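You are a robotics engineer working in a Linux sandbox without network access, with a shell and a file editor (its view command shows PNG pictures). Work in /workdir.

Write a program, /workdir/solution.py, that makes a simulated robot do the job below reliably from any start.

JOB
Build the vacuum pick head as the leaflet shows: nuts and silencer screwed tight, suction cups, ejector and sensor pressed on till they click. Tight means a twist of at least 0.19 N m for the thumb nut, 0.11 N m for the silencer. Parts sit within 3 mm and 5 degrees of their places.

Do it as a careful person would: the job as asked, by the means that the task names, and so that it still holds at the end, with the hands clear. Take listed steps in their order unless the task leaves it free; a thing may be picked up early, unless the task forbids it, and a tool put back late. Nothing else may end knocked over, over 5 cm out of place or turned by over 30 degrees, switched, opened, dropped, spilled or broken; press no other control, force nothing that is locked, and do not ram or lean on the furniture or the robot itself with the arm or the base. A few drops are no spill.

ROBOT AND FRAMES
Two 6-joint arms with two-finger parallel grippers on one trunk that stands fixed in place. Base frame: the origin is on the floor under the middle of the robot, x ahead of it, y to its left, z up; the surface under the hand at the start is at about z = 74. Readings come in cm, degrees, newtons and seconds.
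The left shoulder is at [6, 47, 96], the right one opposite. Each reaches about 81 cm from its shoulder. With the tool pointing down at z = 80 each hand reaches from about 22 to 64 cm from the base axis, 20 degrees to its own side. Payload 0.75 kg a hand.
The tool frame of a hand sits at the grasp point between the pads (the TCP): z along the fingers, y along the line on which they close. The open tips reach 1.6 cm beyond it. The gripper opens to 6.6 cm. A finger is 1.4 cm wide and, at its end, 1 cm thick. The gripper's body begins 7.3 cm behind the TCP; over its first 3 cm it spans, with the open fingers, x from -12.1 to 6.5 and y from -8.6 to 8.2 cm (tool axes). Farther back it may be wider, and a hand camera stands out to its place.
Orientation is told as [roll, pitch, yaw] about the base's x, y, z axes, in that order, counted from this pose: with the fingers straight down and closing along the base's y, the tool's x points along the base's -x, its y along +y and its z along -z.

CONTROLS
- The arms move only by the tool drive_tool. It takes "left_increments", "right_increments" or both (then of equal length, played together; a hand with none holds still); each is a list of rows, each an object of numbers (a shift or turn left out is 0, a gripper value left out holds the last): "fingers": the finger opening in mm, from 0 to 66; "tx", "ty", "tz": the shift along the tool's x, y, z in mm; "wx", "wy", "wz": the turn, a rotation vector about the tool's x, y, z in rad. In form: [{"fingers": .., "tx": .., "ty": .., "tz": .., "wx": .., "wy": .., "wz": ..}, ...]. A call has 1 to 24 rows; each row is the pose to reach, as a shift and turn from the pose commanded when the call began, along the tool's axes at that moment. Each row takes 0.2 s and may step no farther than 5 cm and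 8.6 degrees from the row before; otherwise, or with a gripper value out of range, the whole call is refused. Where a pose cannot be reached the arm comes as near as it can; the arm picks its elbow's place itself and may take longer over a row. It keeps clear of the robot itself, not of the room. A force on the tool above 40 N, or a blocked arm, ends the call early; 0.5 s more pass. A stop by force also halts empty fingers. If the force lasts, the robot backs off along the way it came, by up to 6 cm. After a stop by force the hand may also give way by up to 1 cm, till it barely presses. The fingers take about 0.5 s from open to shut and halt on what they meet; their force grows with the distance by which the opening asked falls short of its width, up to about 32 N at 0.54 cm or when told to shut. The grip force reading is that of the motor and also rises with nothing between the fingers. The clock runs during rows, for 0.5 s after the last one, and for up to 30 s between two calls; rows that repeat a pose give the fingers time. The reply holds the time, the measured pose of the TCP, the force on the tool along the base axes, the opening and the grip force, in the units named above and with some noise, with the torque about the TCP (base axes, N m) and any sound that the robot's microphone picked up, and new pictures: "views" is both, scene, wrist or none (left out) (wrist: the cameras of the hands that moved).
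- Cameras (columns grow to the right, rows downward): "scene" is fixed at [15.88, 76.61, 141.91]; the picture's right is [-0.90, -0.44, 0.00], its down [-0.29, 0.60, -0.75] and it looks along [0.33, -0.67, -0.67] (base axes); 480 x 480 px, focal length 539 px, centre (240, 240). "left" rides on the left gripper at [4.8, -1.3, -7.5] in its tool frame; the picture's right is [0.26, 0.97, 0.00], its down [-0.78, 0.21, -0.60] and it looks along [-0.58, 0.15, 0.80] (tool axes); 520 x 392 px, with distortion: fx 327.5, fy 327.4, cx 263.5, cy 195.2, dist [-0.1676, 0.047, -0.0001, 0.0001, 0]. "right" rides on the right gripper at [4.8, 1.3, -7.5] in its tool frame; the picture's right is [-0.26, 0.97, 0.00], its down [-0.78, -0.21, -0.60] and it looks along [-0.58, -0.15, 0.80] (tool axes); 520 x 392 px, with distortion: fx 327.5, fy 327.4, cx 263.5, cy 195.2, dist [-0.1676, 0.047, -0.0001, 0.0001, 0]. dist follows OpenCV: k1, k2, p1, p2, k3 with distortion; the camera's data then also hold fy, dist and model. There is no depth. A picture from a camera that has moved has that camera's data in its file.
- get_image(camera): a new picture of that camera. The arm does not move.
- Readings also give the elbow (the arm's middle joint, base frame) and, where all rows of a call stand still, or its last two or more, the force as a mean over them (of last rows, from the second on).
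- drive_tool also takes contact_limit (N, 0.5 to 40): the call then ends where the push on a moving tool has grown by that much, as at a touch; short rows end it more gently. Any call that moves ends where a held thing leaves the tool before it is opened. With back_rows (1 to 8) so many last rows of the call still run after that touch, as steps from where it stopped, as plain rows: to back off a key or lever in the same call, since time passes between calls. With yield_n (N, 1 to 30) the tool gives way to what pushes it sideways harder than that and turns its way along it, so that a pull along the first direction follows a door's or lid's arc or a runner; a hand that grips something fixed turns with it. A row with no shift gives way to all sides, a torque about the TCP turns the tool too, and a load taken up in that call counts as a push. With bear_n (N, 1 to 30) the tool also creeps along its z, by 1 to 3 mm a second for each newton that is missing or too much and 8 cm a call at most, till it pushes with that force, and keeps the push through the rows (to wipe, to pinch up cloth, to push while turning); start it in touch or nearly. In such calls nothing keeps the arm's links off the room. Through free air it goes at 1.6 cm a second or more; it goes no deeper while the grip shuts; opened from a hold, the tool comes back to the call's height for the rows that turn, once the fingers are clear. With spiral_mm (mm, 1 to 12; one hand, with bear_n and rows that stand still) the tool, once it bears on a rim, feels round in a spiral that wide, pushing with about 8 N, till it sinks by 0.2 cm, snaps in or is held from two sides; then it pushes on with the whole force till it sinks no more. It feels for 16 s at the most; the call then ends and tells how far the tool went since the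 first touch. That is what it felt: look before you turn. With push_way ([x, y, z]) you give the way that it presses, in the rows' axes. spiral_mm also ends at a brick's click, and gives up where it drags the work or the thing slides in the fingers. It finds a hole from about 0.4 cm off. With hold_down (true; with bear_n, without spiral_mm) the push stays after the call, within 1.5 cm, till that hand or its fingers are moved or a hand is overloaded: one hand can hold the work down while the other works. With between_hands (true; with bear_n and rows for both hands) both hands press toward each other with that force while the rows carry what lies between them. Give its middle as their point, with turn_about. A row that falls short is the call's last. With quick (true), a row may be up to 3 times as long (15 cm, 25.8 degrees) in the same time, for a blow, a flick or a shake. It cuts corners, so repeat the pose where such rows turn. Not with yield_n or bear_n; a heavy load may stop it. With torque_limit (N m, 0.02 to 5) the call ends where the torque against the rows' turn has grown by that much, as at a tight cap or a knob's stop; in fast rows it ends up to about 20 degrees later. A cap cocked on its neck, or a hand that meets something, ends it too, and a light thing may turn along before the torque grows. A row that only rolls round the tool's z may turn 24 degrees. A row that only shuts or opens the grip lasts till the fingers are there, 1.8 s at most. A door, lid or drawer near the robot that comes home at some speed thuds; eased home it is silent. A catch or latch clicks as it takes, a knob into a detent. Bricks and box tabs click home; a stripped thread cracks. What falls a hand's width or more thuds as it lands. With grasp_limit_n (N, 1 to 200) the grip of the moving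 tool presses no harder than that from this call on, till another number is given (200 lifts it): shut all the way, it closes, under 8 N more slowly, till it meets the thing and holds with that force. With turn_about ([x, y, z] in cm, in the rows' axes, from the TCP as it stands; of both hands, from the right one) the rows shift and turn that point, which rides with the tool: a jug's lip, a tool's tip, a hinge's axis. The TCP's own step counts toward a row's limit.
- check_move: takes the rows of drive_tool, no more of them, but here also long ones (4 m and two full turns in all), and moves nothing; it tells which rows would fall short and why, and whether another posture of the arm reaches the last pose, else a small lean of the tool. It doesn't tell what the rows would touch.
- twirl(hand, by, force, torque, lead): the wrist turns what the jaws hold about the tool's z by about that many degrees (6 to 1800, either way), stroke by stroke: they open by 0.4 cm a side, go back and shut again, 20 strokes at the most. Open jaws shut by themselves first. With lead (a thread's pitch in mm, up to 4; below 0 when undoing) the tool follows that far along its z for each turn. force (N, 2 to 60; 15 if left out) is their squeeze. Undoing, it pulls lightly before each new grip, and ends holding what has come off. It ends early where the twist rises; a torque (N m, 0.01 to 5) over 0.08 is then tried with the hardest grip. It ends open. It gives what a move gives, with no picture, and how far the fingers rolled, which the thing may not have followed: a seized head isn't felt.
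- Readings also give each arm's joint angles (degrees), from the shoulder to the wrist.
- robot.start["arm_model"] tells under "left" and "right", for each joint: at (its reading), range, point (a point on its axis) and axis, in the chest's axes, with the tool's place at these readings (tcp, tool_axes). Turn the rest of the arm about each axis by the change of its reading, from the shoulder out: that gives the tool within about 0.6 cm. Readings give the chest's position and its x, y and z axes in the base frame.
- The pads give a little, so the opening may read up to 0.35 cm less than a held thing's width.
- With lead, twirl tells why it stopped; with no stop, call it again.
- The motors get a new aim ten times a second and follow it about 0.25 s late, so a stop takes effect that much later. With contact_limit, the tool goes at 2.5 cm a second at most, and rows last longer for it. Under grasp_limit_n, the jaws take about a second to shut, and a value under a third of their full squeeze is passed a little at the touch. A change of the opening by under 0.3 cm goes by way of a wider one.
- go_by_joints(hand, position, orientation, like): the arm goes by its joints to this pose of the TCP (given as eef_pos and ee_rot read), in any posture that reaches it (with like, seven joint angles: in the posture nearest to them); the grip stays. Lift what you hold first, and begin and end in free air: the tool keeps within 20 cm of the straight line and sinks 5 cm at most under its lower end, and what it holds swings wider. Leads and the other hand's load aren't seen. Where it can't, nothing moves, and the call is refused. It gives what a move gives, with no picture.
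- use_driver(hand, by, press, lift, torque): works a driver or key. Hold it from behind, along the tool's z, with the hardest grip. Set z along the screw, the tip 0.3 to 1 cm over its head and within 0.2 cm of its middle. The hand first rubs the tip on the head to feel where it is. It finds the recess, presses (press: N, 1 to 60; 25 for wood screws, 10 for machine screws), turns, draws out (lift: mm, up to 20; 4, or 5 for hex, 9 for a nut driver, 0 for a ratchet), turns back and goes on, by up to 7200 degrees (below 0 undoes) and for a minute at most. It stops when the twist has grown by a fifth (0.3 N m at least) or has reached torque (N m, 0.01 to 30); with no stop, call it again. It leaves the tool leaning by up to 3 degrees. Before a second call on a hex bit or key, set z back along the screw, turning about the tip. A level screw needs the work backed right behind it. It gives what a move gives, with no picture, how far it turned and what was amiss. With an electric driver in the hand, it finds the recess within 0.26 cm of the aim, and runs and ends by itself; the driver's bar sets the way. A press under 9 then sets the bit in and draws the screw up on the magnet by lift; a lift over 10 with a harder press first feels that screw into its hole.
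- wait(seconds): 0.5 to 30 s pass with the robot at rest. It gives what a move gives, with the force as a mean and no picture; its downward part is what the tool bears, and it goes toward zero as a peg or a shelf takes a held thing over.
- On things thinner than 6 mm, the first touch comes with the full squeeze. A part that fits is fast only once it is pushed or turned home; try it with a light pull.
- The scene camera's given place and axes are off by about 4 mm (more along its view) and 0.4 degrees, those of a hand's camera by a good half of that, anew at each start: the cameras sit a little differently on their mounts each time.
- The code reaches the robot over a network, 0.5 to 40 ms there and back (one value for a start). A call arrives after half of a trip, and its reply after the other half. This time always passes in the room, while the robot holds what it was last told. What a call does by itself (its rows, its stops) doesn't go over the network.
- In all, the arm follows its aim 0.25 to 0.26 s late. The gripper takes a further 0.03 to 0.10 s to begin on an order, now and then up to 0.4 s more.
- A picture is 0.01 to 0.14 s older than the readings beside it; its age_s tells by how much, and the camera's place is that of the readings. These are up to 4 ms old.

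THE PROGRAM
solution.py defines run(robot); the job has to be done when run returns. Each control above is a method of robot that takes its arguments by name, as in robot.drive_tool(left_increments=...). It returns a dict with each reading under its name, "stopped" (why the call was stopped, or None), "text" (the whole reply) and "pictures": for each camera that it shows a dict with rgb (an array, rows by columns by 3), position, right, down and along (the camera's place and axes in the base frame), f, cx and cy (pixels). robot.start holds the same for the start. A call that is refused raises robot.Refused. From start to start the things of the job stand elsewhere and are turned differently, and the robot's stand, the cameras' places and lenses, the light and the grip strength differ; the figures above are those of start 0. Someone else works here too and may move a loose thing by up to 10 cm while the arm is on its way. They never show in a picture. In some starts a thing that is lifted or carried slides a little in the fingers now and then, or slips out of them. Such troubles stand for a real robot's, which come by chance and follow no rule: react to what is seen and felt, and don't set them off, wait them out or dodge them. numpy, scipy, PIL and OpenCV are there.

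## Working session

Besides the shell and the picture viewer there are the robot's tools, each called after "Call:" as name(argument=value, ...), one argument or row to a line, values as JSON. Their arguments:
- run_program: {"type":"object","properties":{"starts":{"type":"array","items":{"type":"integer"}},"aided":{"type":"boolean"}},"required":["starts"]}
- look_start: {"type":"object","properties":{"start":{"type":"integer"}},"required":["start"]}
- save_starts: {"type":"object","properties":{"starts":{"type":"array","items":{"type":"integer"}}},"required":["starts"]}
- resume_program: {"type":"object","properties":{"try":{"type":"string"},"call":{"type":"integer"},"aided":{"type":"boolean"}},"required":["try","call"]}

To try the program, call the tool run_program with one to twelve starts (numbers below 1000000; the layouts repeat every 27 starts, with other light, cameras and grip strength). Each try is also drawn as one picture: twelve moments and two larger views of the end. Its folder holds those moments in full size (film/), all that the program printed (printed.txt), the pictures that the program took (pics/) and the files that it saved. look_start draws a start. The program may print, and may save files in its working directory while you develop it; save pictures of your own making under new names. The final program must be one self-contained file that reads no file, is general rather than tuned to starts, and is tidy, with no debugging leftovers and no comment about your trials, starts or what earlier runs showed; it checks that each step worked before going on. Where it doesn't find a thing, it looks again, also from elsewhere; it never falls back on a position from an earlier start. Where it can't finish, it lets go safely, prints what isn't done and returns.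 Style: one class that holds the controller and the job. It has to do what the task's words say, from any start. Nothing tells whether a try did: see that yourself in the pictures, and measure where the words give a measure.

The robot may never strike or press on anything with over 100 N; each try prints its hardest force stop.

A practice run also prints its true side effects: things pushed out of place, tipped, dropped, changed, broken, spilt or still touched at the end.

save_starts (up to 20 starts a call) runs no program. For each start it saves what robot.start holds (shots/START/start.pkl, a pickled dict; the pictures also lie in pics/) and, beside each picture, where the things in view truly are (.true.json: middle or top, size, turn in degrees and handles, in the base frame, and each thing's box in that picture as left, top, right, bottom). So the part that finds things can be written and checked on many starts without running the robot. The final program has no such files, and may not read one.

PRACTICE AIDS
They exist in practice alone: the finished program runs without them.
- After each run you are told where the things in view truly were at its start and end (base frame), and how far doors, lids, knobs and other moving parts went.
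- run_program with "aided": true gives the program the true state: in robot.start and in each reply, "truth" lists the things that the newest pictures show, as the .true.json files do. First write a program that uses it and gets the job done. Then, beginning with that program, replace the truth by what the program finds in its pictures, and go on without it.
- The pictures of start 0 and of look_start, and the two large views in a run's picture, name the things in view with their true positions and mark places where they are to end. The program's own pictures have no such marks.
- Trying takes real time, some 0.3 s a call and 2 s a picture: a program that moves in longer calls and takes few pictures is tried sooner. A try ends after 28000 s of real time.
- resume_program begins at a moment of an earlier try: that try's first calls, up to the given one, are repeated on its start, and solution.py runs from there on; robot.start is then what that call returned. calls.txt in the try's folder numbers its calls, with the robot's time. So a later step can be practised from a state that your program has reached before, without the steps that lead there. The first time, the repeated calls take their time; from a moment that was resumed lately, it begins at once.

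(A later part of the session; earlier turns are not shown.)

```bash
cd /workdir && cat src/c_scene.py
```

```text
# ---------------------------------------------------------------------------- finding things

MAP_LOW, MAP_HIGH, MAP_STEP = np.array([4.0, -78.0]), np.array([98.0, 78.0]), 0.4
FLAT = firmness((0.05 * DEG, 0.05 * DEG, 4 * DEG), (1.0, 1.0, 0.03))
FREE = firmness(12 * DEG, 1.0)


def map_points():
    axes = [np.arange(low, high, MAP_STEP) for low, high in zip(MAP_LOW, MAP_HIGH)]
    return np.stack(np.meshgrid(*axes, [TABLE], indexing="ij"), -1)[:, :, 0]


def mosaic(shots, z):
    """A map of the level z, each place from the camera most nearly over it, and where it is known."""
    points = map_points()
    rgb, nearest = np.zeros(points.shape, np.float32), np.full(points.shape[:2], np.inf)
    for shot in shots:
        view, known = top_view(shot, MAP_LOW, MAP_HIGH, z, MAP_STEP)
        away = np.where(known, norm(points[..., :2] - shot.camera[:2, 3]), np.inf)
        rgb[away < nearest] = view[away < nearest]
        nearest = np.minimum(nearest, away)
    return rgb, nearest < np.inf


def hues(rgb):
    """Brightness, and how green, how red and how yellow the colours are beside the table's."""
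    light = rgb.mean(-1)
    red, green, blue = np.moveaxis(rgb, -1, 0) / (light + 0.15)
    return light, green - np.maximum(red, blue), red - green, np.minimum(red, green) - blue


def outside(box, x, y):
    """How far places lie outside a box, seen from above."""
    (left, near, _), (right, far, _) = box
    return np.maximum(np.maximum(left - x, x - right), np.maximum(near - y, y - far))


def over(box, points, margin=0.0):
    return outside(box, points[..., 0], points[..., 1]) < -margin


def ringed(distance):
    """A pattern that asks for a feature within a shape, and for its lack round it."""
    return (distance < 0) - 0.7 * ((distance > 0.3) & (distance < 1.8))


def search_map(features, pattern, half, yaws, allowed=True):
    """The flat pose at which a pattern(x, y) best fits maps of features, and its merit up to 1."""
    cells = int(half / MAP_STEP)
    grid = MAP_STEP * np.moveaxis(np.mgrid[-cells:cells + 1, -cells:cells + 1], 0, -1)
    features = np.pad(np.dstack(features).astype(np.float32), ((cells,), (cells,), (0,)))
    best = (-np.inf, None)
    for yaw in yaws:
        weights = np.dstack(pattern(*np.moveaxis(grid @ turn(z=yaw)[:2, :2], -1, 0)))
        weights = (weights / np.abs(weights).sum()).astype(np.float32)
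        merits = np.where(allowed, cv2.matchTemplate(features, weights, cv2.TM_CCORR), -1)
        cell = np.unravel_index(merits.argmax(), merits.shape)
        if merits[cell] > best[0]:
            best = merits[cell], flat_pose(*(MAP_LOW + MAP_STEP * np.array(cell)), yaw)
    return best[1], best[0]


def search_body(shots, centre, radius, yaws, covered=False):
    """The flat pose near centre that best explains the blue and the black, and its merit.

    covered tells that the strip lies on the blue bar.
    """
    rgb, known = mosaic(shots, TABLE + 2.3)
    light = rgb.mean(2)
    tint = (rgb[..., 2] - rgb[..., 0]) / (3 * light + 0.3)
    blue = tint - np.median(np.append(tint[known & (light > 0.7)], 0)) > 0.075
    dark = ~blue & (light < 0.7)

    def pattern(x, y):
        bar = outside(BAR, x, y)
        return [(bar < 0) * np.where(covered & (bar < -0.5), -0.2, 1) - 0.3 * (abs(bar - 1.4) < 0.6),
                0.4 * (outside(BLOCK, x, y) < 0)]

    return search_map([(2 * blue - 1) * known, (2 * dark - 1) * known], pattern, 16, yaws,
                      norm(map_points()[..., :2] - centre[:2]) < radius)


def view_cost(shot, point):
    """The camera's distance from a point, and much more where it is partly hidden."""
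    ring = pixels_of(shot, point + hole(0, 0, 0, 2.2, 8)[0])
    return norm(shot.camera[:3, 3] - point) + 200 * (sample(shot.hidden, ring[None], 1) > 0).mean()


def nearest_shots(shots, point, count):
    """The best few views of a point."""
    costs = [view_cost(shot, point) for shot in shots]
    return [shots[i] for i in np.argsort(costs)[:count] if costs[i] <= max(90, min(costs))]


def find_table(shots):
    """The box of the table's top, as far back as the arms have work to do."""
    rgb, known = mosaic(shots, TABLE)
    light = np.ma.array(rgb.mean(2), mask=~known)
    x, y = map_points()[:, 0, 0], map_points()[0, :, 1]
    ahead = np.ma.median(light[:, np.abs(y) < 45], axis=1).filled(0)
    rise = (ahead[2:] - ahead[:-2]) * (x[1:-1] < 34) * (ahead[2:] > 0.7)
    near = x[1:-1][rise.argmax()]
    beside = np.ma.median(light[(x > near + 2) & (x < 80)], axis=0).filled(0) < 0.55
    return ((near, y[beside & (y < -45)].max(initial=-65), 0),
            (79.0, y[beside & (y > 45)].min(initial=65), 0))


def find_leaflet(shots):
    """The leaflet, by the foot of its cream board; its frame lies at the middle of that foot."""
    rgb, known = mosaic(shots, TABLE)
    light, _, _, yellow = hues(rgb)
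    cream = (light > 0.8) & (yellow > 0.035) & (yellow < 0.3)
    foot = ((-21, 0, 0), (21, 9, 0))

    def pattern(x, y):
        return [(y < 2.5) * ringed(outside(foot, x, y)) + 0.2 * (outside(foot, x, y) < 0)]

    pose, merit = search_map([(2 * cream - 1) * known], pattern, 24, np.arange(-125, -54) * DEG,
                             map_points()[..., 0] > 50)
    return Thing(LEAFLET, pose, merit)


def find_stand(shots, kind, table, others):
    """A dark stand of this kind: the likeliest dark patches are tried till its edges fit one."""
    shots = [masked(shot, others) for shot in shots]
    rgb, known = mosaic(shots, TABLE + 0.8)
    known &= over(table, map_points()) & (np.ptp(rgb, axis=2) < 0.2)
    tried, found = np.zeros_like(known), []

    def pattern(x, y):
        return [ringed(np.min([outside(box, x, y) for box in kind.boxes], 0))]

    for level in (0.66, 0.66, 0.8, 0.8, 0.55):
        dark = np.clip((level - rgb.mean(2)) / 0.08, -1, 1) * known
        pose, _ = search_map([dark], pattern, 13, np.arange(-180, 0, 4) * DEG, ~tried)
        views = nearest_shots(shots, pose[:3, 3], 2)
        for yaw in (0, np.pi):
            fit = fit_thing(views, kind, pose @ turn(z=yaw), FLAT, (12, 8, 5, 3, 2))
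            found.append(Thing(kind, fit.pose, fit.share))
        if max(map(merit_of, found)) > 0.8:
            break
        tried = (level == 0.66) & (norm(map_points() - pose[:3, 3]) < 5) & ~tried.any()
    return max(found, key=merit_of)


def find_strip(shots, table, others):
    rgb, known = mosaic([masked(shot, others) for shot in shots], TABLE + 1.5)
    light, _, _, yellow = hues(rgb)
    pale = np.clip(3 * (light - 1.05) + 12 * np.minimum(yellow - 0.03, 0.05), -1, 1)

    def pattern(x, y):
        return [ringed(outside(STRIP_BOX, x, y))]

    known &= over(table, map_points())
    pose, _ = search_map([pale * known], pattern, 16, np.arange(0, 180, 2) * DEG)
    views = []
    for x in (-9, 0, 9):
        views += [shot for shot in nearest_shots(shots, carry(pose, (x, 0, 1)), 2)
                  if not any(shot is view for view in views)]
    return fitted_strip(views, pose)


def fitted_strip(shots, guess):
    """The strip about there: on the table, on its rest, or askew between the two."""
    flat, found = flat_pose(*guess[:2, 3], bearing(guess[:3, 0])), []
    for z, roll in ((0, 0), (1.2, 0), (0.65, 28), (0.65, -28)):
        prior = firmness(((3 if roll else 0.1) * DEG, 3 * DEG, 5 * DEG), (1.0, 1.0, 0.3))
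        fit = fit_thing(shots, STRIP, flat @ shift(z=z) @ turn(roll * DEG), prior, (12, 8, 5, 3, 2))
        sunk = TABLE - (fit.pose[2, 3] if not roll else lowest_point(STRIP, fit.pose))
        pose = shift(z=sunk * (sunk > -0.3)) @ fit.pose
        found.append(Thing(STRIP, pose, fit.share - 0.05 * bool(roll)))
    return max(found, key=merit_of)


def lowest_point(kind, pose):
    if kind.profile:
        return carry(pose, rings_of(kind)[0])[:, 2].min()
    return min(carry(pose, corners_of(block(*box)))[:, 2].min() for box in kind.boxes)


def attitudes(kind, spins):
    """The ways a part may stand or lie, upright first, each turned in so many steps."""
    spins = [turn(z=2 * np.pi * i / spins) for i in range(spins)]
    standing = spins[:1] if kind.profile else spins[:len(spins) // 2]
    rolls = [np.eye(4)] + [turn(z=np.pi / 2)] * (not kind.profile)
    return (standing + [spin @ turn(np.pi) for spin in standing]
            + [spin @ turn(tilt * DEG) @ roll for spin in spins for tilt in kind.lying
               for roll in rolls])


def resting(kind, attitude, place, floor):
    """The pose of a part in this attitude with its middle over the place."""
    pose = shift(*place[:2]) @ attitude @ inverse(kind.solids[0].pose)
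    return shift(z=floor - lowest_point(kind, pose)) @ pose


def floors_at(stands, place, margin):
    """The levels that a part may stand on at about this place."""
    depth = min([outside(stand.kind.boxes[0], *carry(inverse(stand.pose), place)[:2])
                 for stand in stands if stand.kind is not STRIP_REST], default=99)
    return [TABLE] * bool(depth > -margin) + [TABLE + STEM_TRAY[1][2]] * bool(depth < margin)


def oddity(part, stands):
    """How much less likely this pose of a part is than standing upright."""
    tilt = angle_between(part.pose[:3, 2], UP) / DEG
    lowest = lowest_point(part.kind, part.pose)
    afloat = min(abs(lowest - floor) for floor in floors_at(stands, middle_of(part), 0.7))
    askew = min(abs(tilt - usual) for usual in (0, 180) + part.kind.lying)
    return 0.12 * (tilt > 10) + 0.4 * max(afloat - 0.15, 0) + 0.01 * max(askew - 8, 0)


def recognise(shots, kind, sighting, stands):
    """The pose of a part of this kind that best explains what is seen along a line of sight.

    sighting(z) gives the place where that line crosses the level z.
    """
    reach = min(0.9 * shots[0].lens[0] / norm(shots[0].camera[:3, 3] - sighting(TABLE)), 16)
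    found = []
    for attitude in attitudes(kind, 12):
        standing = abs(attitude[2, 2]) > 0.99
        if attitude[2, 2] < 0.99 and max(map(merit_of, found)) > 0.78:
            break
        for floor in floors_at(stands, sighting(TABLE + 1.8), 1.5):
            middle = sighting(middle_of(Thing(kind, resting(kind, attitude, (0, 0), floor)))[2])
            guess = resting(kind, attitude, middle, floor)
            tilt = 0.2 * DEG if standing else 3 * DEG
            prior = firmness((tilt, tilt, 20 * DEG), (1, 1, 0.05 if standing else 0.1))
            fit = fit_thing(shots, kind, guess, about(guess, middle, prior),
                            (reach, reach * 0.7, reach * 0.4, 3, 2))
            found.append(Thing(kind, fit.pose, fit.share - oddity(Thing(kind, fit.pose), stands)))
    return max(found, key=merit_of)


def blobs_of(mask, scale, least):
    """The middles of the patches that have about a part's size."""
    mask = cv2.morphologyEx(mask.astype(np.uint8), cv2.MORPH_CLOSE, np.ones((5, 5), np.uint8))
    _, _, stats, middles = cv2.connectedComponentsWithStats(mask)
    return [middle for area, middle in zip(stats[1:, cv2.CC_STAT_AREA], middles[1:])
            if least < area / scale[int(middle[1]), int(middle[0])] ** 2 < 30]


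def bores_in(shot, light, free):
    """Pixels that are dark amid an even, lighter ring of a nut's size."""
    soft = cv2.GaussianBlur(light, (0, 0), 1.0)
    darkest = (soft == cv2.erode(soft, np.ones((7, 7), np.uint8))) & free
    darkest &= cv2.morphologyEx(soft, cv2.MORPH_BLACKHAT, np.ones((21, 21), np.uint8)) > 0.08
    pixels = np.argwhere(darkest)[:, ::-1]
    if not len(pixels):
        return []
    rings = on_level(shot, pixels, TABLE + 1.6)[:, None] + hole(0, 0, 0, 0.8, 12)[0]
    around = np.sort(sample(light, pixels_of(shot, rings)), 1)
    dimmest, brightest, inside = around[:, 1], around[:, -2], light[darkest]
    return pixels[(inside < 0.85 * dimmest) & (dimmest > 0.6)
                  & (brightest - dimmest < 0.8 * (dimmest - inside))]


def spots_in(shot, known, table):
    """Pixels that show something new on the table, each with the kinds that it may be."""
    light, green, red, yellow = hues(cv2.GaussianBlur(shot.rgb, (0, 0), 0.8))
    ground = on_level(shot, np.dstack(np.indices(light.shape)[::-1]), TABLE + 1)
    scale = shot.lens[0] / norm(ground - shot.camera[:3, 3])
    free = over(table, ground) & (scale > 5)
    free &= masked(shot, known, 3).hidden == 0
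    tints = ((green > 0.14, (CUP,)), (red > 0.4, (EJECTOR,)),
             ((yellow > 0.22) & (red < 0.4) & (green < 0.1), (STEM, SENSOR)))
    plain = free & (grown(np.any([mask for mask, _ in tints], 0).astype(np.uint8), 4) == 0)
    spots = [(pixel, kinds) for mask, kinds in tints for pixel in blobs_of(mask & free, scale, 0.8)]
    cream = plain & (yellow > 0.04) & (light > 0.6)
    spots += [(pixel, (SILENCER,)) for pixel in blobs_of(cream, scale, 1.5)]
    return spots + [(pixel, (NUT,)) for pixel in bores_in(shot, light, plain)]


def find_parts(shots, known, stands, table):
    """The small loose parts that the shots show, the likeliest first."""
    spots = [(shot, pixel, kinds) for shot in shots for pixel, kinds in spots_in(shot, known, table)]

    def awkwardness(spot):
        shot, pixel, kinds = spot
        place = on_level(shot, pixel, TABLE + 1.5)
        return (NUT in kinds, view_cost(shot, place))

    parts = []
    for shot, pixel, kinds in sorted(spots, key=awkwardness):
        line = np.array([on_level(shot, pixel, TABLE + z) for z in np.arange(0.5, 4.6, 0.5)])
        if room_at([part for part in parts if part.merit > 0.35], line).min() > 0.5:
            views = [shot] + [view for view in nearest_shots(shots, line[2], 2) if view is not shot][:1]
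            parts.append(max((recognise(views, kind, partial(on_level, shot, pixel), stands)
                              for kind in kinds), key=merit_of))
    return sorted(parts, key=merit_of, reverse=True)
```

```bash
cd /workdir && cat src/d_ctrl.py
```

```text
# ---------------------------------------------------------------------------- controller and job

# Rows of x, y on the hand's own side, height over the table, yaw and lean.
OVERVIEW = ((22, 48, 30, 0, -10), (22, 28, 30, 0, -10), (22, 8, 30, 0, -10), (40, 6, 25, -15, 10),
            (48, 20, 25, 0, 10), (50, 44, 25, 0, 10))
BODY_TURNS = (0, -8, 8, -16, 16, -24, 24, -36, 36, -50, 50, -65, 65, -80, 80)
STROKE = 150 * DEG
# Where a part is tried on its seat: outward from the shoulder, and across.
PECKS = ((0, 0), (-0.17, 0), (0.17, 0), (0, 0.17), (0, -0.17), (-0.3, 0.14), (0.3, -0.14),
         (-0.3, -0.14), (0.3, 0.14))


class Unfinished(Exception):
    """The job cannot go on."""


class Setback(Exception):
    """One attempt at a step has failed; the step may be tried again."""


@dataclass
class Load:
    """A part in a hand: its pose in the tool's axes, and that pose as the camera last saw it."""
    hand: str
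    kind: Kind
    width: float
    pose: np.ndarray
    seen: np.ndarray


@dataclass
class Move:
    """How a part is to be taken, and the rest that it goes to, unless it goes to its seat."""
    cost: float
    hand: str
    grasp: int
    spin: int
    rest: np.ndarray


class PickHeadBuilder:
    """Calibrates both arms on the body, finds the parts and mounts them in the leaflet's order."""

    def __init__(self, robot):
        self.robot = robot
        self.state = dict(robot.start)
        self.random = np.random.default_rng(0)
        self.shoulder = {hand: np.add(robot.start["chest position"],
                                      robot.start["arm_model"][hand]["point"][1])
                         for hand in HANDS}
        self.aim = {hand: self.first_aim(hand) for hand in HANDS}
        self.stated_mount = {
            hand: inverse(self.reading(hand)) @ self.stated_camera(robot.start["pictures"][hand])
            for hand in HANDS}
        self.mount = dict(self.stated_mount)
        self.offsets = {hand: np.zeros(6) for hand in HANDS}
        self.grey = {name: self.table_grey(picture["rgb"])
                     for name, picture in robot.start["pictures"].items()}
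        self.lens, self.blind = {}, {}
        for hand in HANDS:
            shot = self.shot_from(hand, robot.start["pictures"][hand])
            self.lens[hand], self.blind[hand] = shot.lens, grown(shot.hidden, 6)
            cv2.rectangle(self.blind[hand], (0, 0), shot.hidden.shape[::-1], 1, 30)
        self.body = None
        self.table = ((20.0, -65.0, 0.0), (79.0, 65.0, 0.0))
        self.fixtures = [Thing(UNSEEN, flat_pose(60, 0, -90 * DEG))]
        self.loose, self.filled, self.finished = [], [], []
        self.load = None
        self.sounds = ""
        self.surveys = self.patience = 0
        self.trouble = None

    # ------------------------------------------------------------------------ readings

    def call(self, control, **arguments):
        reply = getattr(self.robot, control)(**arguments)
        self.state.update(reply)
        self.sounds += "".join(line for line in reply["text"].splitlines() if "heard" in line)
        for hand in HANDS:
            if "commanded pose is now the measured one" in (reply["stopped"] or ""):
                self.aim[hand] = self.reading(hand)
        return reply

    def reading(self, hand):
        """The tool's pose as the motors tell it."""
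        pose = shift(*self.state[hand + "_eef_pos"])
        pose[:3, :3] = Rotation.from_euler("xyz", self.state[hand + "_ee_rot"], True).as_matrix()
        return pose @ TOOL_DOWN

    def first_aim(self, hand):
        """The pose commanded at the start: the one read, less the arm's sag."""
        joints = arm_joints(self.shoulder[hand], self.reading(hand))
        return arm_chain(self.shoulder[hand], joints - (0, 0.72 * DEG, 0, 0, 0, 0))[0]

    def joints(self, hand):
        angles = np.delete(self.state[hand + "_joint angles"], 2) * DEG
        angles[[0, 3, 5]] *= -SIDE[hand]
        return angles

    def gap(self, hand):
        return self.state[hand + "_finger_gap"]

    def corrected(self, hand, joints, reading):
        """The true pose of the tool for this reading."""
        true, read = (arm_chain(self.shoulder[hand], joints + extra)[0]
                      for extra in (self.offsets[hand], 0))
        return true @ inverse(read) @ reading

    def tool(self, hand):
        return self.corrected(hand, self.joints(hand), self.reading(hand))

    def joints_for(self, hand, tools):
        """What the joints read when the tool truly has this pose, or these poses."""
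        return arm_joints(self.shoulder[hand], tools) - self.offsets[hand]

    def posture_cost(self, hand, tools):
        """How awkward tool poses are for an arm; infinite where it does not reach them."""
        joints = self.joints_for(hand, tools)
        _, _, elbow, roll, pitch, spin = np.moveaxis(joints, -1, 0) / DEG
        cost = (4 * (1 + tools[..., 2, 2]) + (excess(52, elbow) / 20) ** 2
                + (excess(32, pitch) / 14) ** 2 + (excess(np.abs(roll), 30) / 50) ** 2
                + (spin / 250) ** 2)
        within = ((joints > JOINT_LOW) & (joints < JOINT_HIGH)).all(-1)
        return np.where(within & (tools[..., 2, 2] < -0.5), cost, np.inf)

    # ------------------------------------------------------------------------ pictures

    @staticmethod
    def stated_camera(picture):
        pose = shift(*picture["position"])
        axes = np.array([picture[axis] for axis in ("right", "down", "along")]).T
        pose[:3, :3] = Rotation.from_matrix(axes).as_matrix()
        return pose

    @staticmethod
    def table_grey(rgb):
        """The commonest colour among a picture's brighter pixels."""
        colours = rgb[::4, ::4].reshape(-1, 3).astype(float)
        colours = colours[colours.mean(1) > 0.55 * np.percentile(colours.mean(1), 90)]
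        grey = np.median(colours, 0)
        for width in (40, 25, 15, 15):
            weights = np.exp(-(norm(colours - grey) / width) ** 2) + 1e-12
            grey = weights @ colours / weights.sum()
        return grey

    def shot_from(self, name, picture):
        rgb = (picture["rgb"] / self.grey[name]).astype(np.float32)
        lens = (picture["f"], picture.get("fy", picture["f"]), picture["cx"], picture["cy"],
                *picture.get("dist", (0, 0))[:2])
        if name not in HANDS:
            return Shot(rgb, lens, self.stated_camera(picture), np.zeros(rgb.shape[:2], np.uint8))
        hidden = finger_mask(lens, rgb.shape[:2], self.mount[name], self.gap(name), 2)
        return Shot(rgb, lens, self.tool(name) @ self.mount[name], hidden, name,
                    self.joints(name), self.reading(name), self.gap(name))

    def look(self, name):
        return self.shot_from(name, self.call("get_image", camera=name)["pictures"][name])

    # ------------------------------------------------------------------------ motion

    def send(self, hand, steps, fingers, **options):
        """Commands these small motions from the present aim, one a row."""
        rows = [dict(zip(("wx", "wy", "wz", "tx", "ty", "tz"),
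                         map(float, step * np.array([1, 1, 1, 10, 10, 10])))) for step in steps]
        if fingers is not None:
            rows[0]["fingers"] = float(np.clip(10 * fingers, 0, 66))
        before, self.aim[hand] = self.aim[hand], self.aim[hand] @ motion(steps[-1])
        try:
            return self.call("drive_tool", **{hand + "_increments": rows}, **options)
        except self.robot.Refused as refusal:
            self.aim[hand] = before
            raise Setback(f"a move was refused: {refusal}") from refusal

    def drive(self, hand, aims, fingers=None, **options):
        """Commands these poses, one a row; returns the reply of the last call."""
        for first in range(0, len(aims), 20):
            steps = [vector_of(inverse(self.aim[hand]) @ aim) for aim in aims[first:first + 20]]
            reply = self.send(hand, steps, fingers, **options)
            if reply["stopped"]:
                break
        return reply

    def roll(self, hand, angle, fingers=None, **options):
        """Turns the last joint alone to this angle, once the fingers have had time to open."""
        way = angle - arm_joints(self.shoulder[hand], self.aim[hand])[5]
        angles = np.linspace(0, way, 2 + int(abs(way) / (23.5 * DEG)))[1:]
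        angles = np.r_[[0, 0] * (fingers is not None), angles, way]
        return self.send(hand, np.outer(angles, (0, 0, 1, 0, 0, 0)), fingers, **options)

    def follow(self, hand, path, pace=4.0, rest=1, push=None, **options):
        """Leads the joints along a path of readings, at pace cm a row, allowing for friction.

        With push, a force in base axes, the commands end as far beyond the path as gives that
        force. Without, the way is free, and what the joints miss corrects the known command.
        """
        shoulder = self.shoulder[hand]
        place, command = self.joints_for(hand, self.tool(hand)), arm_joints(shoulder, self.aim[hand])
        stations, moved = [command], np.zeros(6, bool)
        for goal in path:
            moving = np.abs(goal - place) > SMALLEST_TRIM
            command = np.where(moving, goal + joint_lead(goal, goal > place), command)
            place, moved = np.where(moving, goal, place), moved | moving
            stations.append(command)
        if push is not None:
            stations.append(command + self.levers(hand)[3:].T @ push / JOINT_STIFFNESS)
        reply = self.drive(hand, self.rows_along(hand, stations, pace, rest), **options)
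        if push is None and not reply["stopped"]:
            miss = self.joints_for(hand, self.tool(hand)) - place
            self.aim[hand] = arm_chain(shoulder, command + 0.8 * miss * moved)[0]
        return reply

    def rows_along(self, hand, stations, pace, rest):
        """Poses along a path of joint commands, no farther apart than a row may step."""
        dense = np.concatenate([np.linspace(a, b, 2 + int(np.abs(b - a).max() / (1.0 * DEG)))[1:]
                                for a, b in zip(stations, stations[1:])])
        poses = [self.aim[hand]] + [arm_chain(self.shoulder[hand], joints)[0] for joints in dense]
        rows = [poses[0]]
        for pose, following in zip(poses[1:], poses[2:]):
            step = inverse(rows[-1]) @ following
            if norm(step[:3, 3]) > pace or np.trace(step) < 2 + 2 * np.cos(8.3 * DEG):
                rows.append(pose)
        return rows[1:] + [poses[-1]] * (1 + rest)

    def slide(self, hand, tool, pace=2.0, **options):
        """Moves the tool straight to a nearby pose."""
        start = self.tool(hand)
        whole = vector_of(inverse(start) @ tool)
        count = 1 + int(max(norm(whole[3:]) / 1.5, norm(whole[:3]) / (6 * DEG)))
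        path = self.joints_for(hand, np.array([start @ motion(whole * (i + 1) / count)
                                               for i in range(count)]))
        if np.isnan(path).any():
            raise Setback("a pose is out of reach")
        return self.follow(hand, path, pace, **options)

    def settle(self, hand, tool, across=0.06, upright=0.2, tries=6):
        """Trims the joints till the tool truly rests at the pose.

        Once height and lean are right, only the joints with little friction are used.
        """
        for attempt in range(tries + 1):
            now = self.tool(hand)
            miss = np.r_[vector_of(tool @ inverse(now))[:3], tool[:3, 3] - now[:3, 3]]
            roughly = abs(miss[5]) < upright and norm(miss[:2]) < 1.1 * DEG
            if roughly and norm(miss[3:5]) < across and abs(miss[2]) < (0.2 + 3 * across) * DEG:
                return True
            if attempt == tries:
                return False
            place = self.joints_for(hand, now)
            free, rows = ([0, 4, 5], [2, 3, 4]) if roughly else (list(range(6)),) * 2
            change = np.zeros(6)
            change[free] = np.linalg.solve(self.levers(hand)[np.ix_(rows, free)], miss[rows])
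            if not np.abs(change).max() < 12 * DEG:
                raise Setback("the arm does not come to its pose")
            if self.follow(hand, [place + change], 2.0, 0)["stopped"]:
                return False

    def levers(self, hand):
        """The tool's small motion about its own place for a radian of each joint, as columns."""
        tool, screws = arm_chain(self.shoulder[hand], self.joints(hand) + self.offsets[hand])
        return adjoint(shift(*-tool[:3, 3])) @ screws

    def relax(self, hand):
        """Commands the pose that the arm has, so that it presses on nothing."""
        joints = self.joints_for(hand, self.tool(hand))
        sag = (joint_lead(joints, True) + joint_lead(joints, False)) * (0, 0.28, 0.5, 0.5, 0.5, 0.5)
        stations = [arm_joints(self.shoulder[hand], self.aim[hand]), joints + sag]
        self.drive(hand, self.rows_along(hand, stations, 1.0, 0))

    def set_fingers(self, hand, gap, squeeze=200):
        return self.drive(hand, [self.aim[hand]] * 2, fingers=gap, grasp_limit_n=squeeze)

    def way_is_clear(self, hand, tools):
        """Whether a path soon rises above the parts, and keeps off all that is known."""
        load = () if self.load is None or self.load.hand != hand else points_of(self.load)
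        places = tools[:, :3, 3]
        for things, wanted, slope in (([], 9.5, 0.6), (self.things(), 2.5, 0.2)):
            room = gripper_room(tools, min(self.gap(hand), 4), 6.6 if self.load is None
                                else self.gap(hand), things, wanted, load)
            ends = [room[end] + slope * norm((places - places[end])[:, :2]) for end in (0, -1)]
            if (room < np.minimum(np.minimum(*ends), wanted) - 0.5).any():
                return False
        return True

    def swing_to(self, hand, tool, **options):
        """Moves the tool to a pose by the joints, the shoulder lifting it as far as is needed."""
        shoulder, offsets = self.shoulder[hand], self.offsets[hand]
        start, end = self.joints_for(hand, np.array([self.tool(hand), tool]))
        if np.isnan(end).any():
            raise Setback("a pose is out of reach")
        lifts = sorted(product((0, 5, 10, 16, 24, 34), repeat=2), key=sum)
        for first, last in DEG * np.multiply.outer(lifts, (0, -1, 0, 0, 0, 0)):
            path = [start, start + first, end + last, end]
            joints = np.concatenate([np.linspace(a, b, 2 + int(np.abs(b - a).max() / (3 * DEG)))
                                     for a, b in zip(path, path[1:])])
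            if self.way_is_clear(hand, np.array([arm_chain(shoulder, row + offsets)[0]
                                                 for row in joints])):
                break
        else:
            note("no clear way")  #D
            path = [start, start + first / 2, end + last / 2, end]
        reply = self.follow(hand, path[1:], **options)
        if reply["stopped"]:
            raise Setback("the arm was stopped on its way: " + reply["stopped"])

    def park(self, hand):
        """Takes a hand out of the other one's way, over its own side of the table."""
        rest = leaning_tool(*self.shoulder[hand][:2] + (24, 0), TABLE + 26)
        if norm(self.tool(hand)[:3, 3] - rest[:3, 3]) > 4:
            self.swing_to(hand, rest)

    def travel(self, hand, tool, **options):
        self.park(HANDS[1 - HANDS.index(hand)])
        self.swing_to(hand, tool, **options)

    # ------------------------------------------------------------------------ vantage points

    def vantages(self, hand, points, distances, count):
        """Tool poses in free air that show the points; their lines of sight, shares and costs."""
        target, draw = points.mean(0), partial(self.random.uniform, size=count)
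        angles = np.c_[draw(-180, 180), draw(0, 55), draw(-180, 180)]
        tools = np.tile(np.eye(4), (count, 1, 1))
        tools[:, :3, :3] = Rotation.from_euler("ZYZ", angles, True).as_matrix() @ TOOL_DOWN[:3, :3]
        lines = unit(sight_lines(self.lens[hand], np.c_[draw(215, 305), draw(70, 230)]))
        lines = np.einsum("nij,nj->ni", (tools @ self.mount[hand])[:, :3, :3], lines)
        tools[:, :3, 3] = (target - lines * draw(*distances)[:, None]
                           - (tools @ self.mount[hand])[:, :3, 3])
        costs = self.posture_cost(hand, tools)
        good = np.flatnonzero(np.isfinite(costs) & (lines[:, 2] < -0.55))[:200]
        good = good[(gripper_room(tools[good], 4.0, 6.6, self.things(), 3.0) > 2.5)
                    & (tools[good, 2, 3] > TABLE + 8.5)]
        cameras = tools[good] @ self.mount[hand]
        pixels = project(self.lens[hand], carry_all(np.linalg.inv(cameras), points))
        shares = (sample(self.blind[hand], pixels, 1) == 0).mean(1) if len(good) else good
        return tools[good], lines[good], shares, costs[good]

    def view(self, points, distances, earlier=(), slope=60 * DEG):
        """Takes a picture of the points from about this slope, and unlike the earlier ones."""
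        target, choices = points.mean(0), []
        for hand in [shot.hand for shot in earlier[:1]] or HANDS:
            tools, lines, shares, costs = self.vantages(hand, points, distances, 2500)
            blocked = room_at(self.things(), target - lines[:, None] * np.arange(3.5, 12)[:, None], 1.0)
            costs += 8 * (1 - shares) + 3 * (1 - blocked.min(1)).clip(0, 1)
            costs += 2.5 * np.abs(np.arcsin(-lines[:, 2]) - slope)
            costs += 0.6 * np.abs(self.joints_for(hand, tools) - self.joints(hand)).max(1)
            for shot in earlier:
                costs += 7 * excess(0.6, norm(lines - unit(target - shot.camera[:3, 3])))
            choices += [(cost, hand, tool) for cost, tool in zip(costs, tools)]
        if not choices:
            raise Setback("a place cannot be looked at")
        _, hand, tool = min(choices, key=lambda choice: choice[0])
        self.travel(hand, tool, fingers=6.6)
        return self.look(hand)

    def views(self, points, distances):
        first = self.view(points, distances)
        return [first, self.view(points, distances, [first])]

    # ------------------------------------------------------------------------ calibration

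    def calibration_slopes(self, hand, joints, body):
        """How the body's pose, as seen, changes with joint offsets, camera mount and body."""
        tool, screws = arm_chain(self.shoulder[hand], joints + self.offsets[hand])
        slopes = np.zeros((6, 27))
        first = 12 * HANDS.index(hand)
        slopes[:, first:first + 6] = -adjoint(inverse(body)) @ screws
        slopes[:, first + 6:first + 12] = -adjoint(inverse(body) @ tool @ self.mount[hand])
        slopes[2:5, 24:] = np.eye(3)
        return slopes

    def solve_calibration(self, views, finger_fits):
        """Fits joint offsets, camera mounts and the body's place to all views of the body.

        Returns the covariance of the result and each view's misfit.
        """
        joint_prior = np.diag(1 / (np.array([1.5, 1.0, 1.5, 3.0, 3.0, 3.0]) * DEG) ** 2)
        mount_prior = firmness(0.25 * DEG, (0.15, 0.15, 0.35))
        for _ in range(8):
            information, pull, misfits = np.zeros((27, 27)), np.zeros(27), []
            information[24:, 24:] = np.diag([10, 0.05, 0.05])
            for first, hand in zip((0, 12), HANDS):
                arm, mount = slice(first, first + 6), slice(first + 6, first + 12)
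                information[arm, arm] += joint_prior
                pull[arm] -= joint_prior @ self.offsets[hand]
                ties = [(self.stated_mount[hand], mount_prior)] + finger_fits[hand]
                for target, weight in ties:
                    information[mount, mount] += weight
                    pull[mount] += weight @ vector_of(inverse(self.mount[hand]) @ target)
            for shot, local, weight in views:
                camera = self.corrected(shot.hand, shot.joints, shot.reading) @ self.mount[shot.hand]
                miss = vector_of(inverse(self.body) @ camera @ local)
                slopes = self.calibration_slopes(shot.hand, shot.joints, self.body)
                misfits.append(np.sqrt(miss @ weight @ miss / 6))
                weight = weight / (1 + (misfits[-1] / 3) ** 2)
                information += slopes.T @ weight @ slopes
                pull += slopes.T @ weight @ miss
            change = np.linalg.solve(information, pull)
            for first, hand in zip((0, 12), HANDS):
                self.offsets[hand] = self.offsets[hand] + change[first:first + 6]
                self.mount[hand] = self.mount[hand] @ motion(change[first + 6:first + 12])
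            self.body = self.body @ motion(np.r_[0, 0, change[24:], 0])
        return np.linalg.inv(information), np.array(misfits)

    def fit_fingers(self, shot):
        """The camera's mount as the outline of the fingers shows it, and its information."""
        bare = replace(shot, camera=np.eye(4), hidden=np.zeros_like(shot.hidden))
        fit = fit_model([bare], finger_edges, inverse(self.mount[shot.hand]),
                        firmness(0.3 * DEG, 0.4), (14, 8, 4, 2, 2))
        if fit.share < 0.6:
            return []
        spread = np.linalg.inv(fit.information + firmness(5 * DEG, 5.0))
        spread += np.linalg.inv(firmness(0.5 * DEG, 0.04))
        to_camera = adjoint(fit.pose)
        return [(inverse(fit.pose), np.linalg.inv(to_camera @ spread @ to_camera.T))]

    def sight_body(self, shot, spread, search):
        """The body's pose in the axes of a camera known only to this spread, and its weight."""
        camera = self.corrected(shot.hand, shot.joints, shot.reading) @ self.mount[shot.hand]
        shots, guess = [replace(shot, camera=camera)], self.body
        if search:
            yaws = bearing(self.body[:3, 0]) + np.arange(-12, 13, 3) * DEG
            guess, _ = search_body(shots, self.body[:3, 3], 12, yaws)
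        prior = np.linalg.inv(spread + np.linalg.inv(firmness(1 * DEG, 1.0 if search else 0.3)))
        fit = fit_model(shots, partial(body_edges, details=False), guess, prior, (16, 10, 6, 4))
        fit = fit_model(shots, body_edges, fit.pose, firmness(10 * DEG, 5.0), (5, 3, 2, 2))
        if fit.share < 0.6 or fit.count < 100:
            return []
        local = inverse(camera) @ fit.pose
        to_body = adjoint(inverse(local))
        spread = to_body @ np.linalg.inv(firmness(0.06 * DEG, 0.03)) @ to_body.T
        spread += 2 * np.linalg.inv(fit.information + firmness(10 * DEG, 5.0))
        return [(shot, local, np.linalg.inv(spread))]

    def locate_body(self):
        """Finds the body roughly: in the fixed camera's picture, or else from above."""
        for hand in HANDS:
            self.park(hand)
        for pictures in (lambda: [self.look("scene")], self.overview, self.overview):
            self.body, merit = search_body(pictures(), (45, 0), 36, np.arange(0, 360, 6) * DEG)
            note("body", self.body[:2, 3], bearing(self.body[:3, 0]) / DEG, merit)  #D
            if merit > 0.45:
                return
        raise Unfinished("the body is not to be seen")

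    def calibrate(self):
        """Learns how far the joints' readings and the cameras' stated places are off."""
        shots, views, finger_fits = [], [], {hand: [] for hand in HANDS}
        covariance, _ = self.solve_calibration(views, finger_fits)
        for hand in sorted(HANDS, key=lambda name: -SIDE[name] * self.body[1, 3]):
            for _ in range(14):
                good = sum(shot.hand == hand for shot, _, _ in views)
                outline = carry(self.body, body_edge_sets()[0][0][::4])
                tools, _, shares, costs = self.vantages(hand, outline, (24, 46), 6000)
                tools = tools[(shares >= min(0.9, shares.max(initial=0))) & (costs < 4)]
                if good == 7 or not len(tools):
                    break
                slopes = [self.calibration_slopes(hand, joints, self.body)
                          for joints in self.joints_for(hand, tools)]
                spreads = [slope @ covariance @ slope.T for slope in slopes]
                gains = np.linalg.slogdet(np.eye(6) + firmness(0.15 * DEG, 0.06) @ spreads)[1]
                choice = np.argmax(gains - 0.04 * norm(tools[:, :3, 3] - self.body[:3, 3]))
                self.travel(hand, tools[choice], fingers=6.6 if good < 5 else 4.0)
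                shots.append(self.look(hand))
                finger_fits[hand] += self.fit_fingers(shots[-1])
                views += self.sight_body(shots[-1], spreads[choice], True)
                covariance, _ = self.solve_calibration(views, finger_fits)
        views = [view for shot in shots for view in self.sight_body(shot, np.zeros((6, 6)), False)]
        _, misfits = self.solve_calibration(views, finger_fits)
        note("calibrated", len(shots), misfits, self.body[:2, 3], bearing(self.body[:3, 0]) / DEG, [self.offsets[h] / DEG for h in HANDS])  #D
        return all(sum(misfit < 3.5 for (shot, _, _), misfit in zip(views, misfits)
                       if shot.hand == hand) >= 5 for hand in HANDS)
```

```bash
cd /workdir && cat src/e_plan.py src/z_dev.py
```

```text
    # ------------------------------------------------------------------------ what stands where

    def mounted(self):
        return [Thing(seat.kind, self.body @ seat.pose) for seat in self.filled]

    def things(self, *without):
        """All that is known to stand on the table, but for the given loose things."""
        body = [] if self.body is None else [Thing(BODY, self.body)]
        return body + self.mounted() + self.fixtures + [part for part in self.loose
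                                                        if part not in without]

    def stands(self):
        return [thing for thing in self.fixtures if thing.kind in STANDS]

    def wanted(self, kind):
        return sum(seat.kind is kind and seat not in self.filled for seat in SEATS)

    def overview(self):
        """Pictures of the whole table from both hands, each time from other places."""
        ahead, aside, spin = ((0, 0, 0), (3, 10, 15), (6, 4, -20))[self.surveys % 3]
        self.surveys += 1
        shots = []
        for hand in sorted(HANDS, key=lambda name: abs(self.tool(name)[1, 3])):
            for x, y, height, yaw, lean in OVERVIEW:
                tool = leaning_tool(x + ahead * (x < 45), SIDE[hand] * (y + aside), TABLE + height,
                                    SIDE[hand] * (yaw + spin) * DEG, lean * DEG)
                if np.isfinite(self.posture_cost(hand, tool)):
                    self.travel(hand, tool, fingers=6.6)
                    shots.append(self.look(hand))
        return shots

    def refit_body(self, shots, reaches=(10, 6, 4, 2, 2)):
        """Corrects the body's place; tells whether the shots show it there."""
        shots = [masked(shot, self.mounted(), 2) for shot in shots]
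        fit = fit_thing(shots, BODY, self.body,
                        firmness((0.05 * DEG, 0.05 * DEG, 2 * DEG), (0.5, 0.5, 0.005)), reaches)
        note("  body", vector_of(inverse(self.body) @ fit.pose)[2:5] * (57.3, 1, 1), fit.count, round(fit.share, 2))  #D
        if fit.share > 0.5 and fit.count > 40:
            self.body = flat_pose(*fit.pose[:2, 3], bearing(fit.pose[:3, 0]))
        return fit.share > 0.5 and fit.count > 40

    def find_body(self, shots):
        """Finds the body in shots, where it was or else wherever it has gone."""
        if not self.refit_body(nearest_shots(shots, self.body[:3, 3], 3)):
            self.body, _ = search_body(shots, self.body[:3, 3], 25, np.arange(0, 360, 4) * DEG,
                                       not self.wanted(STRIP))
            if not self.refit_body(nearest_shots(shots, self.body[:3, 3], 3), (14, 10, 6, 4, 2, 2)):
                raise Setback("the body is not to be seen")

    def survey(self):
        """Finds everything on the table anew."""
        shots = self.overview()
        self.table = find_table(shots)
        self.find_body(shots)
        self.fixtures, self.loose = [find_leaflet(shots)], []
        if self.wanted(STRIP):
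            self.loose = [find_strip(shots, self.table, self.things())]
        for kind in STANDS:
            self.fixtures.append(find_stand(shots, kind, self.table, self.things()))
        self.fixtures = [thing for thing in self.fixtures if thing.merit > 0.3]
        self.loose += self.new_parts(shots, self.table)
        note("survey", report(self))  #D

    def new_parts(self, shots, area):
        """The small loose parts that the shots show within an area."""
        large = self.things(*(part for part in self.loose if part.kind is not STRIP))
        parts = find_parts(shots, large, self.stands(), area)
        return [part for i, part in enumerate(parts) if part.merit > (
            0.3 if sum(other.kind is part.kind for other in parts[:i]) < self.wanted(part.kind)
            else 0.55)]

    def inspect(self, part):
        """Looks closely at a part and its neighbours; returns it as it now is, if it is there."""
        middle = middle_of(part)
        if part.kind is STRIP:
            shots = self.views(points_of(part), (22, 34))
            self.loose[self.loose.index(part)] = fitted_strip(shots, part.pose)
        else:
            shots = self.views(middle + hole(0, 0, 0, 3.5, 8)[0], (17, 24))
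        for stand in self.stands():
            fit = fit_thing([masked(shot, self.loose) for shot in shots], stand.kind, stand.pose,
                            FLAT, (12, 8, 4, 2))
            if fit.share > 0.65 and fit.count > 60:
                stand.pose = fit.pose
        area = np.clip([middle - 9, middle + 9], *self.table)
        found = self.new_parts(shots, area)
        self.loose = found + [old for old in self.loose if old.kind is STRIP or not (
            room_at(found, middle_of(old)) < 0.8 or over(area, middle_of(old), 2)
            and min(view_cost(shot, middle_of(old)) for shot in shots) < 40)]
        note("inspect", part.kind.name, middle, report(self, found + [p for p in self.loose if p.kind is STRIP is part.kind]))  #D
        return min((new for new in self.loose if new.kind is part.kind and new is not part
                    and new.merit > 0.4 and norm(middle_of(new) - middle) < 3.5),
                   key=lambda new: norm(middle_of(new) - middle), default=None)

    # ------------------------------------------------------------------------ planning

    def tool_costs(self, tools, widths, things, seat=None, least=0.18):
        """How awkward and how cramped it is to come to tool poses, indexed [hand, grasp, spin].

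        At a screwed seat the tool must be upright and have room for whole turns.
        """
        raised = shift(z=3.5 + (seat.travel if seat else 0)) @ tools
        costs = np.array([np.maximum(self.posture_cost(hand, tools), self.posture_cost(hand, raised))
                          for hand in HANDS])
        reached = np.isfinite(costs).any(0)
        screwed = seat is not None and seat.twist > 0
        if screwed:
            costs[:, tools[..., 2, 2] > -np.cos(5 * DEG)] = np.inf
            reached[:] = np.isfinite(costs).any((0, 2))[:, None]
        rooms = np.full(reached.shape, 1.0)
        for width in np.unique(widths):
            which = reached & (widths == width)[:, None]
            ways = np.array([tools[which], tools[which] @ shift(z=-2.5)])
            rooms[which] = gripper_room(ways, width - 0.2, width + OPENING, things, 1.0).min(0)
        if screwed:
            rooms[:] = rooms.min(1, keepdims=True)
        costs += np.where(rooms > least, 4 * excess(0.7, rooms), np.inf)
        return costs * (1 if seat is None else 1.5)

    def handling_costs(self, kind, pose, things, seat=None):
        """The cost of holding a part in this pose, indexed [hand, grasp, spin]."""
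        tools, widths, own = grasps_of(kind)
        return self.tool_costs(pose @ tools, widths, things, seat) + own[:, None] / 2

    def resting_places(self, kind, things, ways, count):
        """For each way of resting, some well spread poses with free room all round the part."""
        places = np.array([(x, y, TABLE) for x in np.arange(self.table[0][0] + 4, 62, 2.0)
                           for y in np.arange(-44, 45, 2.0)])
        along = np.linspace(-1, 1, 9)[:, None] * excess(kind.solids[0].half[0], 1.4)
        poses = []
        for attitude in ways:
            line = places[:, None] + along * attitude[:3, 0]
            room = room_at(things, line + UP, 6.0).min(1) * over(self.table, line, 3).all(1)
            merits = np.where(room > 3.2, room, -np.inf) - 0.08 * norm(places[:, :2] - (32, 0))
            for _ in range(count):
                if merits.max() > -np.inf:
                    place = places[merits.argmax()]
                    poses.append(resting(kind, attitude, place, TABLE))
                    merits[norm(places - place) < 9] = -np.inf
        return poses

    def best_move(self, source, rests, tables, onward):
        """The cheapest move to one of the rests, given their costs and what follows on each."""
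        totals = source.min(2) + tables + np.reshape(onward, (-1, 1, 1))
        rest, hand, grasp = np.unravel_index(totals.argmin(), totals.shape)
        return Move(totals.min(), HANDS[hand], grasp, source[hand, grasp].argmin(), rests[rest])

    def way_to_seat(self, part, seat, things, effort=3):
        """The first move of a part's cheapest way to its seat, if need be by rests on the table."""
        kind = part.kind
        source = self.handling_costs(kind, part.pose, things)
        rests = [None]
        tables = [self.handling_costs(kind, self.body @ seat.pose, things, seat).min(2)]
        ways = attitudes(kind, 24 if kind is STRIP else 8)
        upright = [way for way in ways if way[2, 2] > 0.9]
        lying = [way for way in ways if abs(way[2, 2]) < 0.2]
        for more, count in (([], 0), (upright, 4 + 8 // len(upright)), (lying, 3))[:effort]:
            for rest in self.resting_places(kind, things, more, count):
                rests.append(rest)
                tables.append(self.handling_costs(kind, rest, things).min(2))
            steps = np.array([(table + np.array(tables)).min((1, 2)) for table in tables]) + 4
            onward = np.r_[0, np.full(len(rests) - 1, np.inf)]
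            for _ in range(3):
                onward = np.minimum(onward, (steps + onward).min(1))
            move = self.best_move(source, rests, np.array(tables), onward)
            if move.cost < 9 or np.isinf(source).all() or np.isinf(tables[0]).all():
                break
        return move

    def way_aside(self, part, keep_clear=()):
        """The move that takes a part to a free place away from the given things."""
        things = self.things(part)
        ways = [way for way in attitudes(part.kind, 24 if part.kind is STRIP else 8)
                if way[2, 2] > 0.9 or abs(way[2, 2] - part.pose[2, 2]) < 0.3]
        rests = self.resting_places(part.kind, things + list(keep_clear), ways, 2 + 6 // len(ways))
        if not rests:
            raise Setback("there is no free place on the table")
        tables = [self.handling_costs(part.kind, rest, things).min(2) for rest in rests]
        return self.best_move(self.handling_costs(part.kind, level(part), things), rests,
                              np.array(tables), [3 * (rest[2, 2] < 0.9) for rest in rests])

    def overreach(self, bodies):
        """How far the farthest screwed seat lies beyond an upright hand's reach, for each pose."""
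        seats = carry_all(bodies, np.array([seat.pose[:3, 3] for seat in SEATS if seat.twist]))
        spans = [norm((seats - self.shoulder[hand])[..., :2]) for hand in HANDS]
        return np.min(spans, 0).max(-1) - UPRIGHT_REACH

    def way_of_body(self):
        """The least drag that brings the screwed seats in reach, and the parts in its way."""
        slides = np.array(list(product(range(-22, 5), range(-16, 17), BODY_TURNS)))
        place = np.r_[self.body[:2, 3], bearing(self.body[:3, 0])]
        goals = flat_poses(place + slides * (1, 1, DEG))
        corners = carry_all(goals, corners_of(BODY.solids[0]))
        good = (self.overreach(goals) < -1.5) & over(self.table, corners, 0.5).all(1)
        slides, goals = slides[good], goals[good]
        stages = np.linalg.inv(flat_poses(place + np.linspace(0, slides * (1, 1, DEG), 7, axis=1)))
        costs, blockers = norm(slides[:, :2]) + 0.2 * np.abs(slides[:, 2]), {}
        for thing in self.fixtures + self.loose:
            points = carry_all(stages, points_of(thing))
            room = outside(PLATE, points[..., 0], points[..., 1]).min(2)
            blockers[thing] = room.min(1) < np.minimum(room[:, 0] - 0.2, 1.3)
            costs += np.where(blockers[thing], 6 if thing in self.loose else np.inf, 0)
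        for i in np.argsort(costs)[:min(60, np.isfinite(costs).sum())]:
            in_way = [part for part in self.loose if blockers[part][i]]
            others = [thing for thing in self.fixtures + self.loose if thing not in in_way]
            source, table = (self.handling_costs(BODY, pose, others + [Thing(BODY_BUT_BAR, pose)])
                             for pose in (self.body, goals[i]))
            move = self.best_move(source, [goals[i]], table.min(2)[None], 0)
            if move.cost < np.inf:
                return move, in_way
        raise Setback("the body cannot be brought within reach")



# ============================================================================ development only
import pickle as _pk, time as _time, os as _os, traceback as _tb
cv2.setNumThreads(1)
_N = [0]; _TRUTH = [None]
_TXT = open("notes.txt", "w")
np.set_printoptions(linewidth=300, suppress=True, precision=2)
def note(*a):
    print(f"[{_N[0]}]", *(round(float(x), 2) if isinstance(x, float) else x for x in a), file=_TXT, flush=True)
class _Recorder:
    def __init__(s, robot):
        s._r = robot; s.start = robot.start; s.Refused = robot.Refused; s.keep("start", {}, robot.start)
    def keep(s, n, k, o):
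        o = dict(o)
        if o.get("truth") is not None and o.get("pictures"): _TRUTH[0] = o["truth"]
        if o.get("pictures"):
            o["pictures"] = {c: {**p, "rgb": cv2.imencode(".png", p["rgb"], [cv2.IMWRITE_PNG_COMPRESSION, 1])[1]} for c, p in o["pictures"].items()}
        with open("log.pk", "ab") as f: _pk.dump((n, k, o), f)
    def __getattr__(s, n):
        def f(**k):
            o = getattr(s._r, n)(**k); _N[0] += 1; s.keep(n, k, o)
            if o.get("stopped") and "torque grew" not in o["stopped"]: note("STOP", n, o["stopped"][:150])
            h = [l for l in o["text"].splitlines() if "heard" in l and "snap" not in l]
            if h: note("SOUND", h)
            return o
        return f
_NAME = {'stem': 'brass stem', 'cup': 'suction cup', 'nut': 'thumb nut', 'ejector': 'ejector cartridge', 'sensor': 'vacuum sensor', 'strip': 'retaining strip', 'body': 'pick head body', 'leaflet': 'pick head leaflet'}
def _true(name, p):
    return min([t for t in _TRUTH[0] or [] if t["name"] == _NAME.get(name, name)], key=lambda t: norm(np.subtract(t["centre"], p)), default=None)
def report(b, things=None):
    out = []
    for t in (b.fixtures + b.loose if things is None else things):
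        m = middle_of(t); tilt = angle_between(t.pose[:3, 2], UP) / DEG
        out.append("%s(%.0f,%.0f,%.1f%s m%.2f)" % (t.kind.name[:3], m[0], m[1], t.pose[2, 3] - TABLE, " t%.0f" % tilt if tilt > 2 else "", t.merit))
    return " ".join(out)
def describe(part, move):
    T = grasps_of(part.kind)[0][move.grasp, move.spin]; W = part.pose @ T
    return "%s cost %.1f lean %.0f/%.0f grip %s -> %s" % (move.hand, move.cost, np.degrees(np.arccos(-T[2, 2])), np.degrees(np.arccos(np.clip(-W[2, 2], -1, 1))), T[:3, 3], "seat" if move.rest is None else (move.rest[:3, 3], round(move.rest[2, 2], 1)))
def truth_in_tool(b, hand, part):
    pose = b.tool(hand) @ part.pose if isinstance(part, Load) else part.pose
    m = middle_of(Thing(part.kind, pose)); t = _true(part.kind.name, m)
    return "" if t is None else "true-est %s tilt %s/%.0f" % (t["centre"] - m, t["tilt"], angle_between(pose[:3, 2], UP) / DEG)
def truth_on_body(b, part, fresh=False):
    if not fresh: return ""
    t = _true(part.kind.name, middle_of(part)); B = _true("body", (0, 0, 0))
    if t is None or B is None: return ""
    return "true %s tilt %s yaw %.0f" % (carry(inverse(flat_pose(*B["centre"][:2], B["yaw"] * DEG)), t["centre"]), t["tilt"], (t["yaw"] - B["yaw"]) % 360)
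_KINDS = {k: v for k, v in globals().items() if isinstance(v, Kind)}
def _plain(x):
    if isinstance(x, Kind): return {"__kind": [k for k, v in _KINDS.items() if v is x][0]}
    if isinstance(x, Seat): return {"__seat": SEATS.index(x)}
    if hasattr(x, "__dataclass_fields__"): return {"__cls": type(x).__name__, **{k: _plain(v) for k, v in x.__dict__.items()}}
    if type(x) is dict: return {k: _plain(v) for k, v in x.items() if k not in ("pictures",)}
    if type(x) in (list, tuple): return type(x)(_plain(v) for v in x)
    return x
def _rich(x):
    if type(x) is dict:
        if "__kind" in x: return _KINDS[x["__kind"]]
        if "__seat" in x: return SEATS[x["__seat"]]
        d = {k: _rich(v) for k, v in x.items() if k != "__cls"}
        if "__cls" in x:
            o = object.__new__(globals()[x["__cls"]]); o.__dict__.update(d); return o
        return d
    if type(x) in (list, tuple): return type(x)(_rich(v) for v in x)
    return x
def checkpoint(b, name):
    _pk.dump(_plain({k: v for k, v in b.__dict__.items() if k != "robot"}), open(f"ck_{name}.pkl", "wb")); note("CK", name, "clock", b.state["clock"], "cpu %.0f" % _time.process_time())
def restore(robot, path):
    b = object.__new__(PickHeadBuilder); b.__dict__.update(_rich(_pk.load(open(path, "rb")))); b.robot = robot
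    return b
_run = run
def run(robot):
    t = _time.time()
    try: _run(_Recorder(robot))
    except Exception:
        note(_tb.format_exc()); print(_tb.format_exc()[-400:])
    note("real %.0f s, cpu %.0f s" % (_time.time() - t, _time.process_time()))
```

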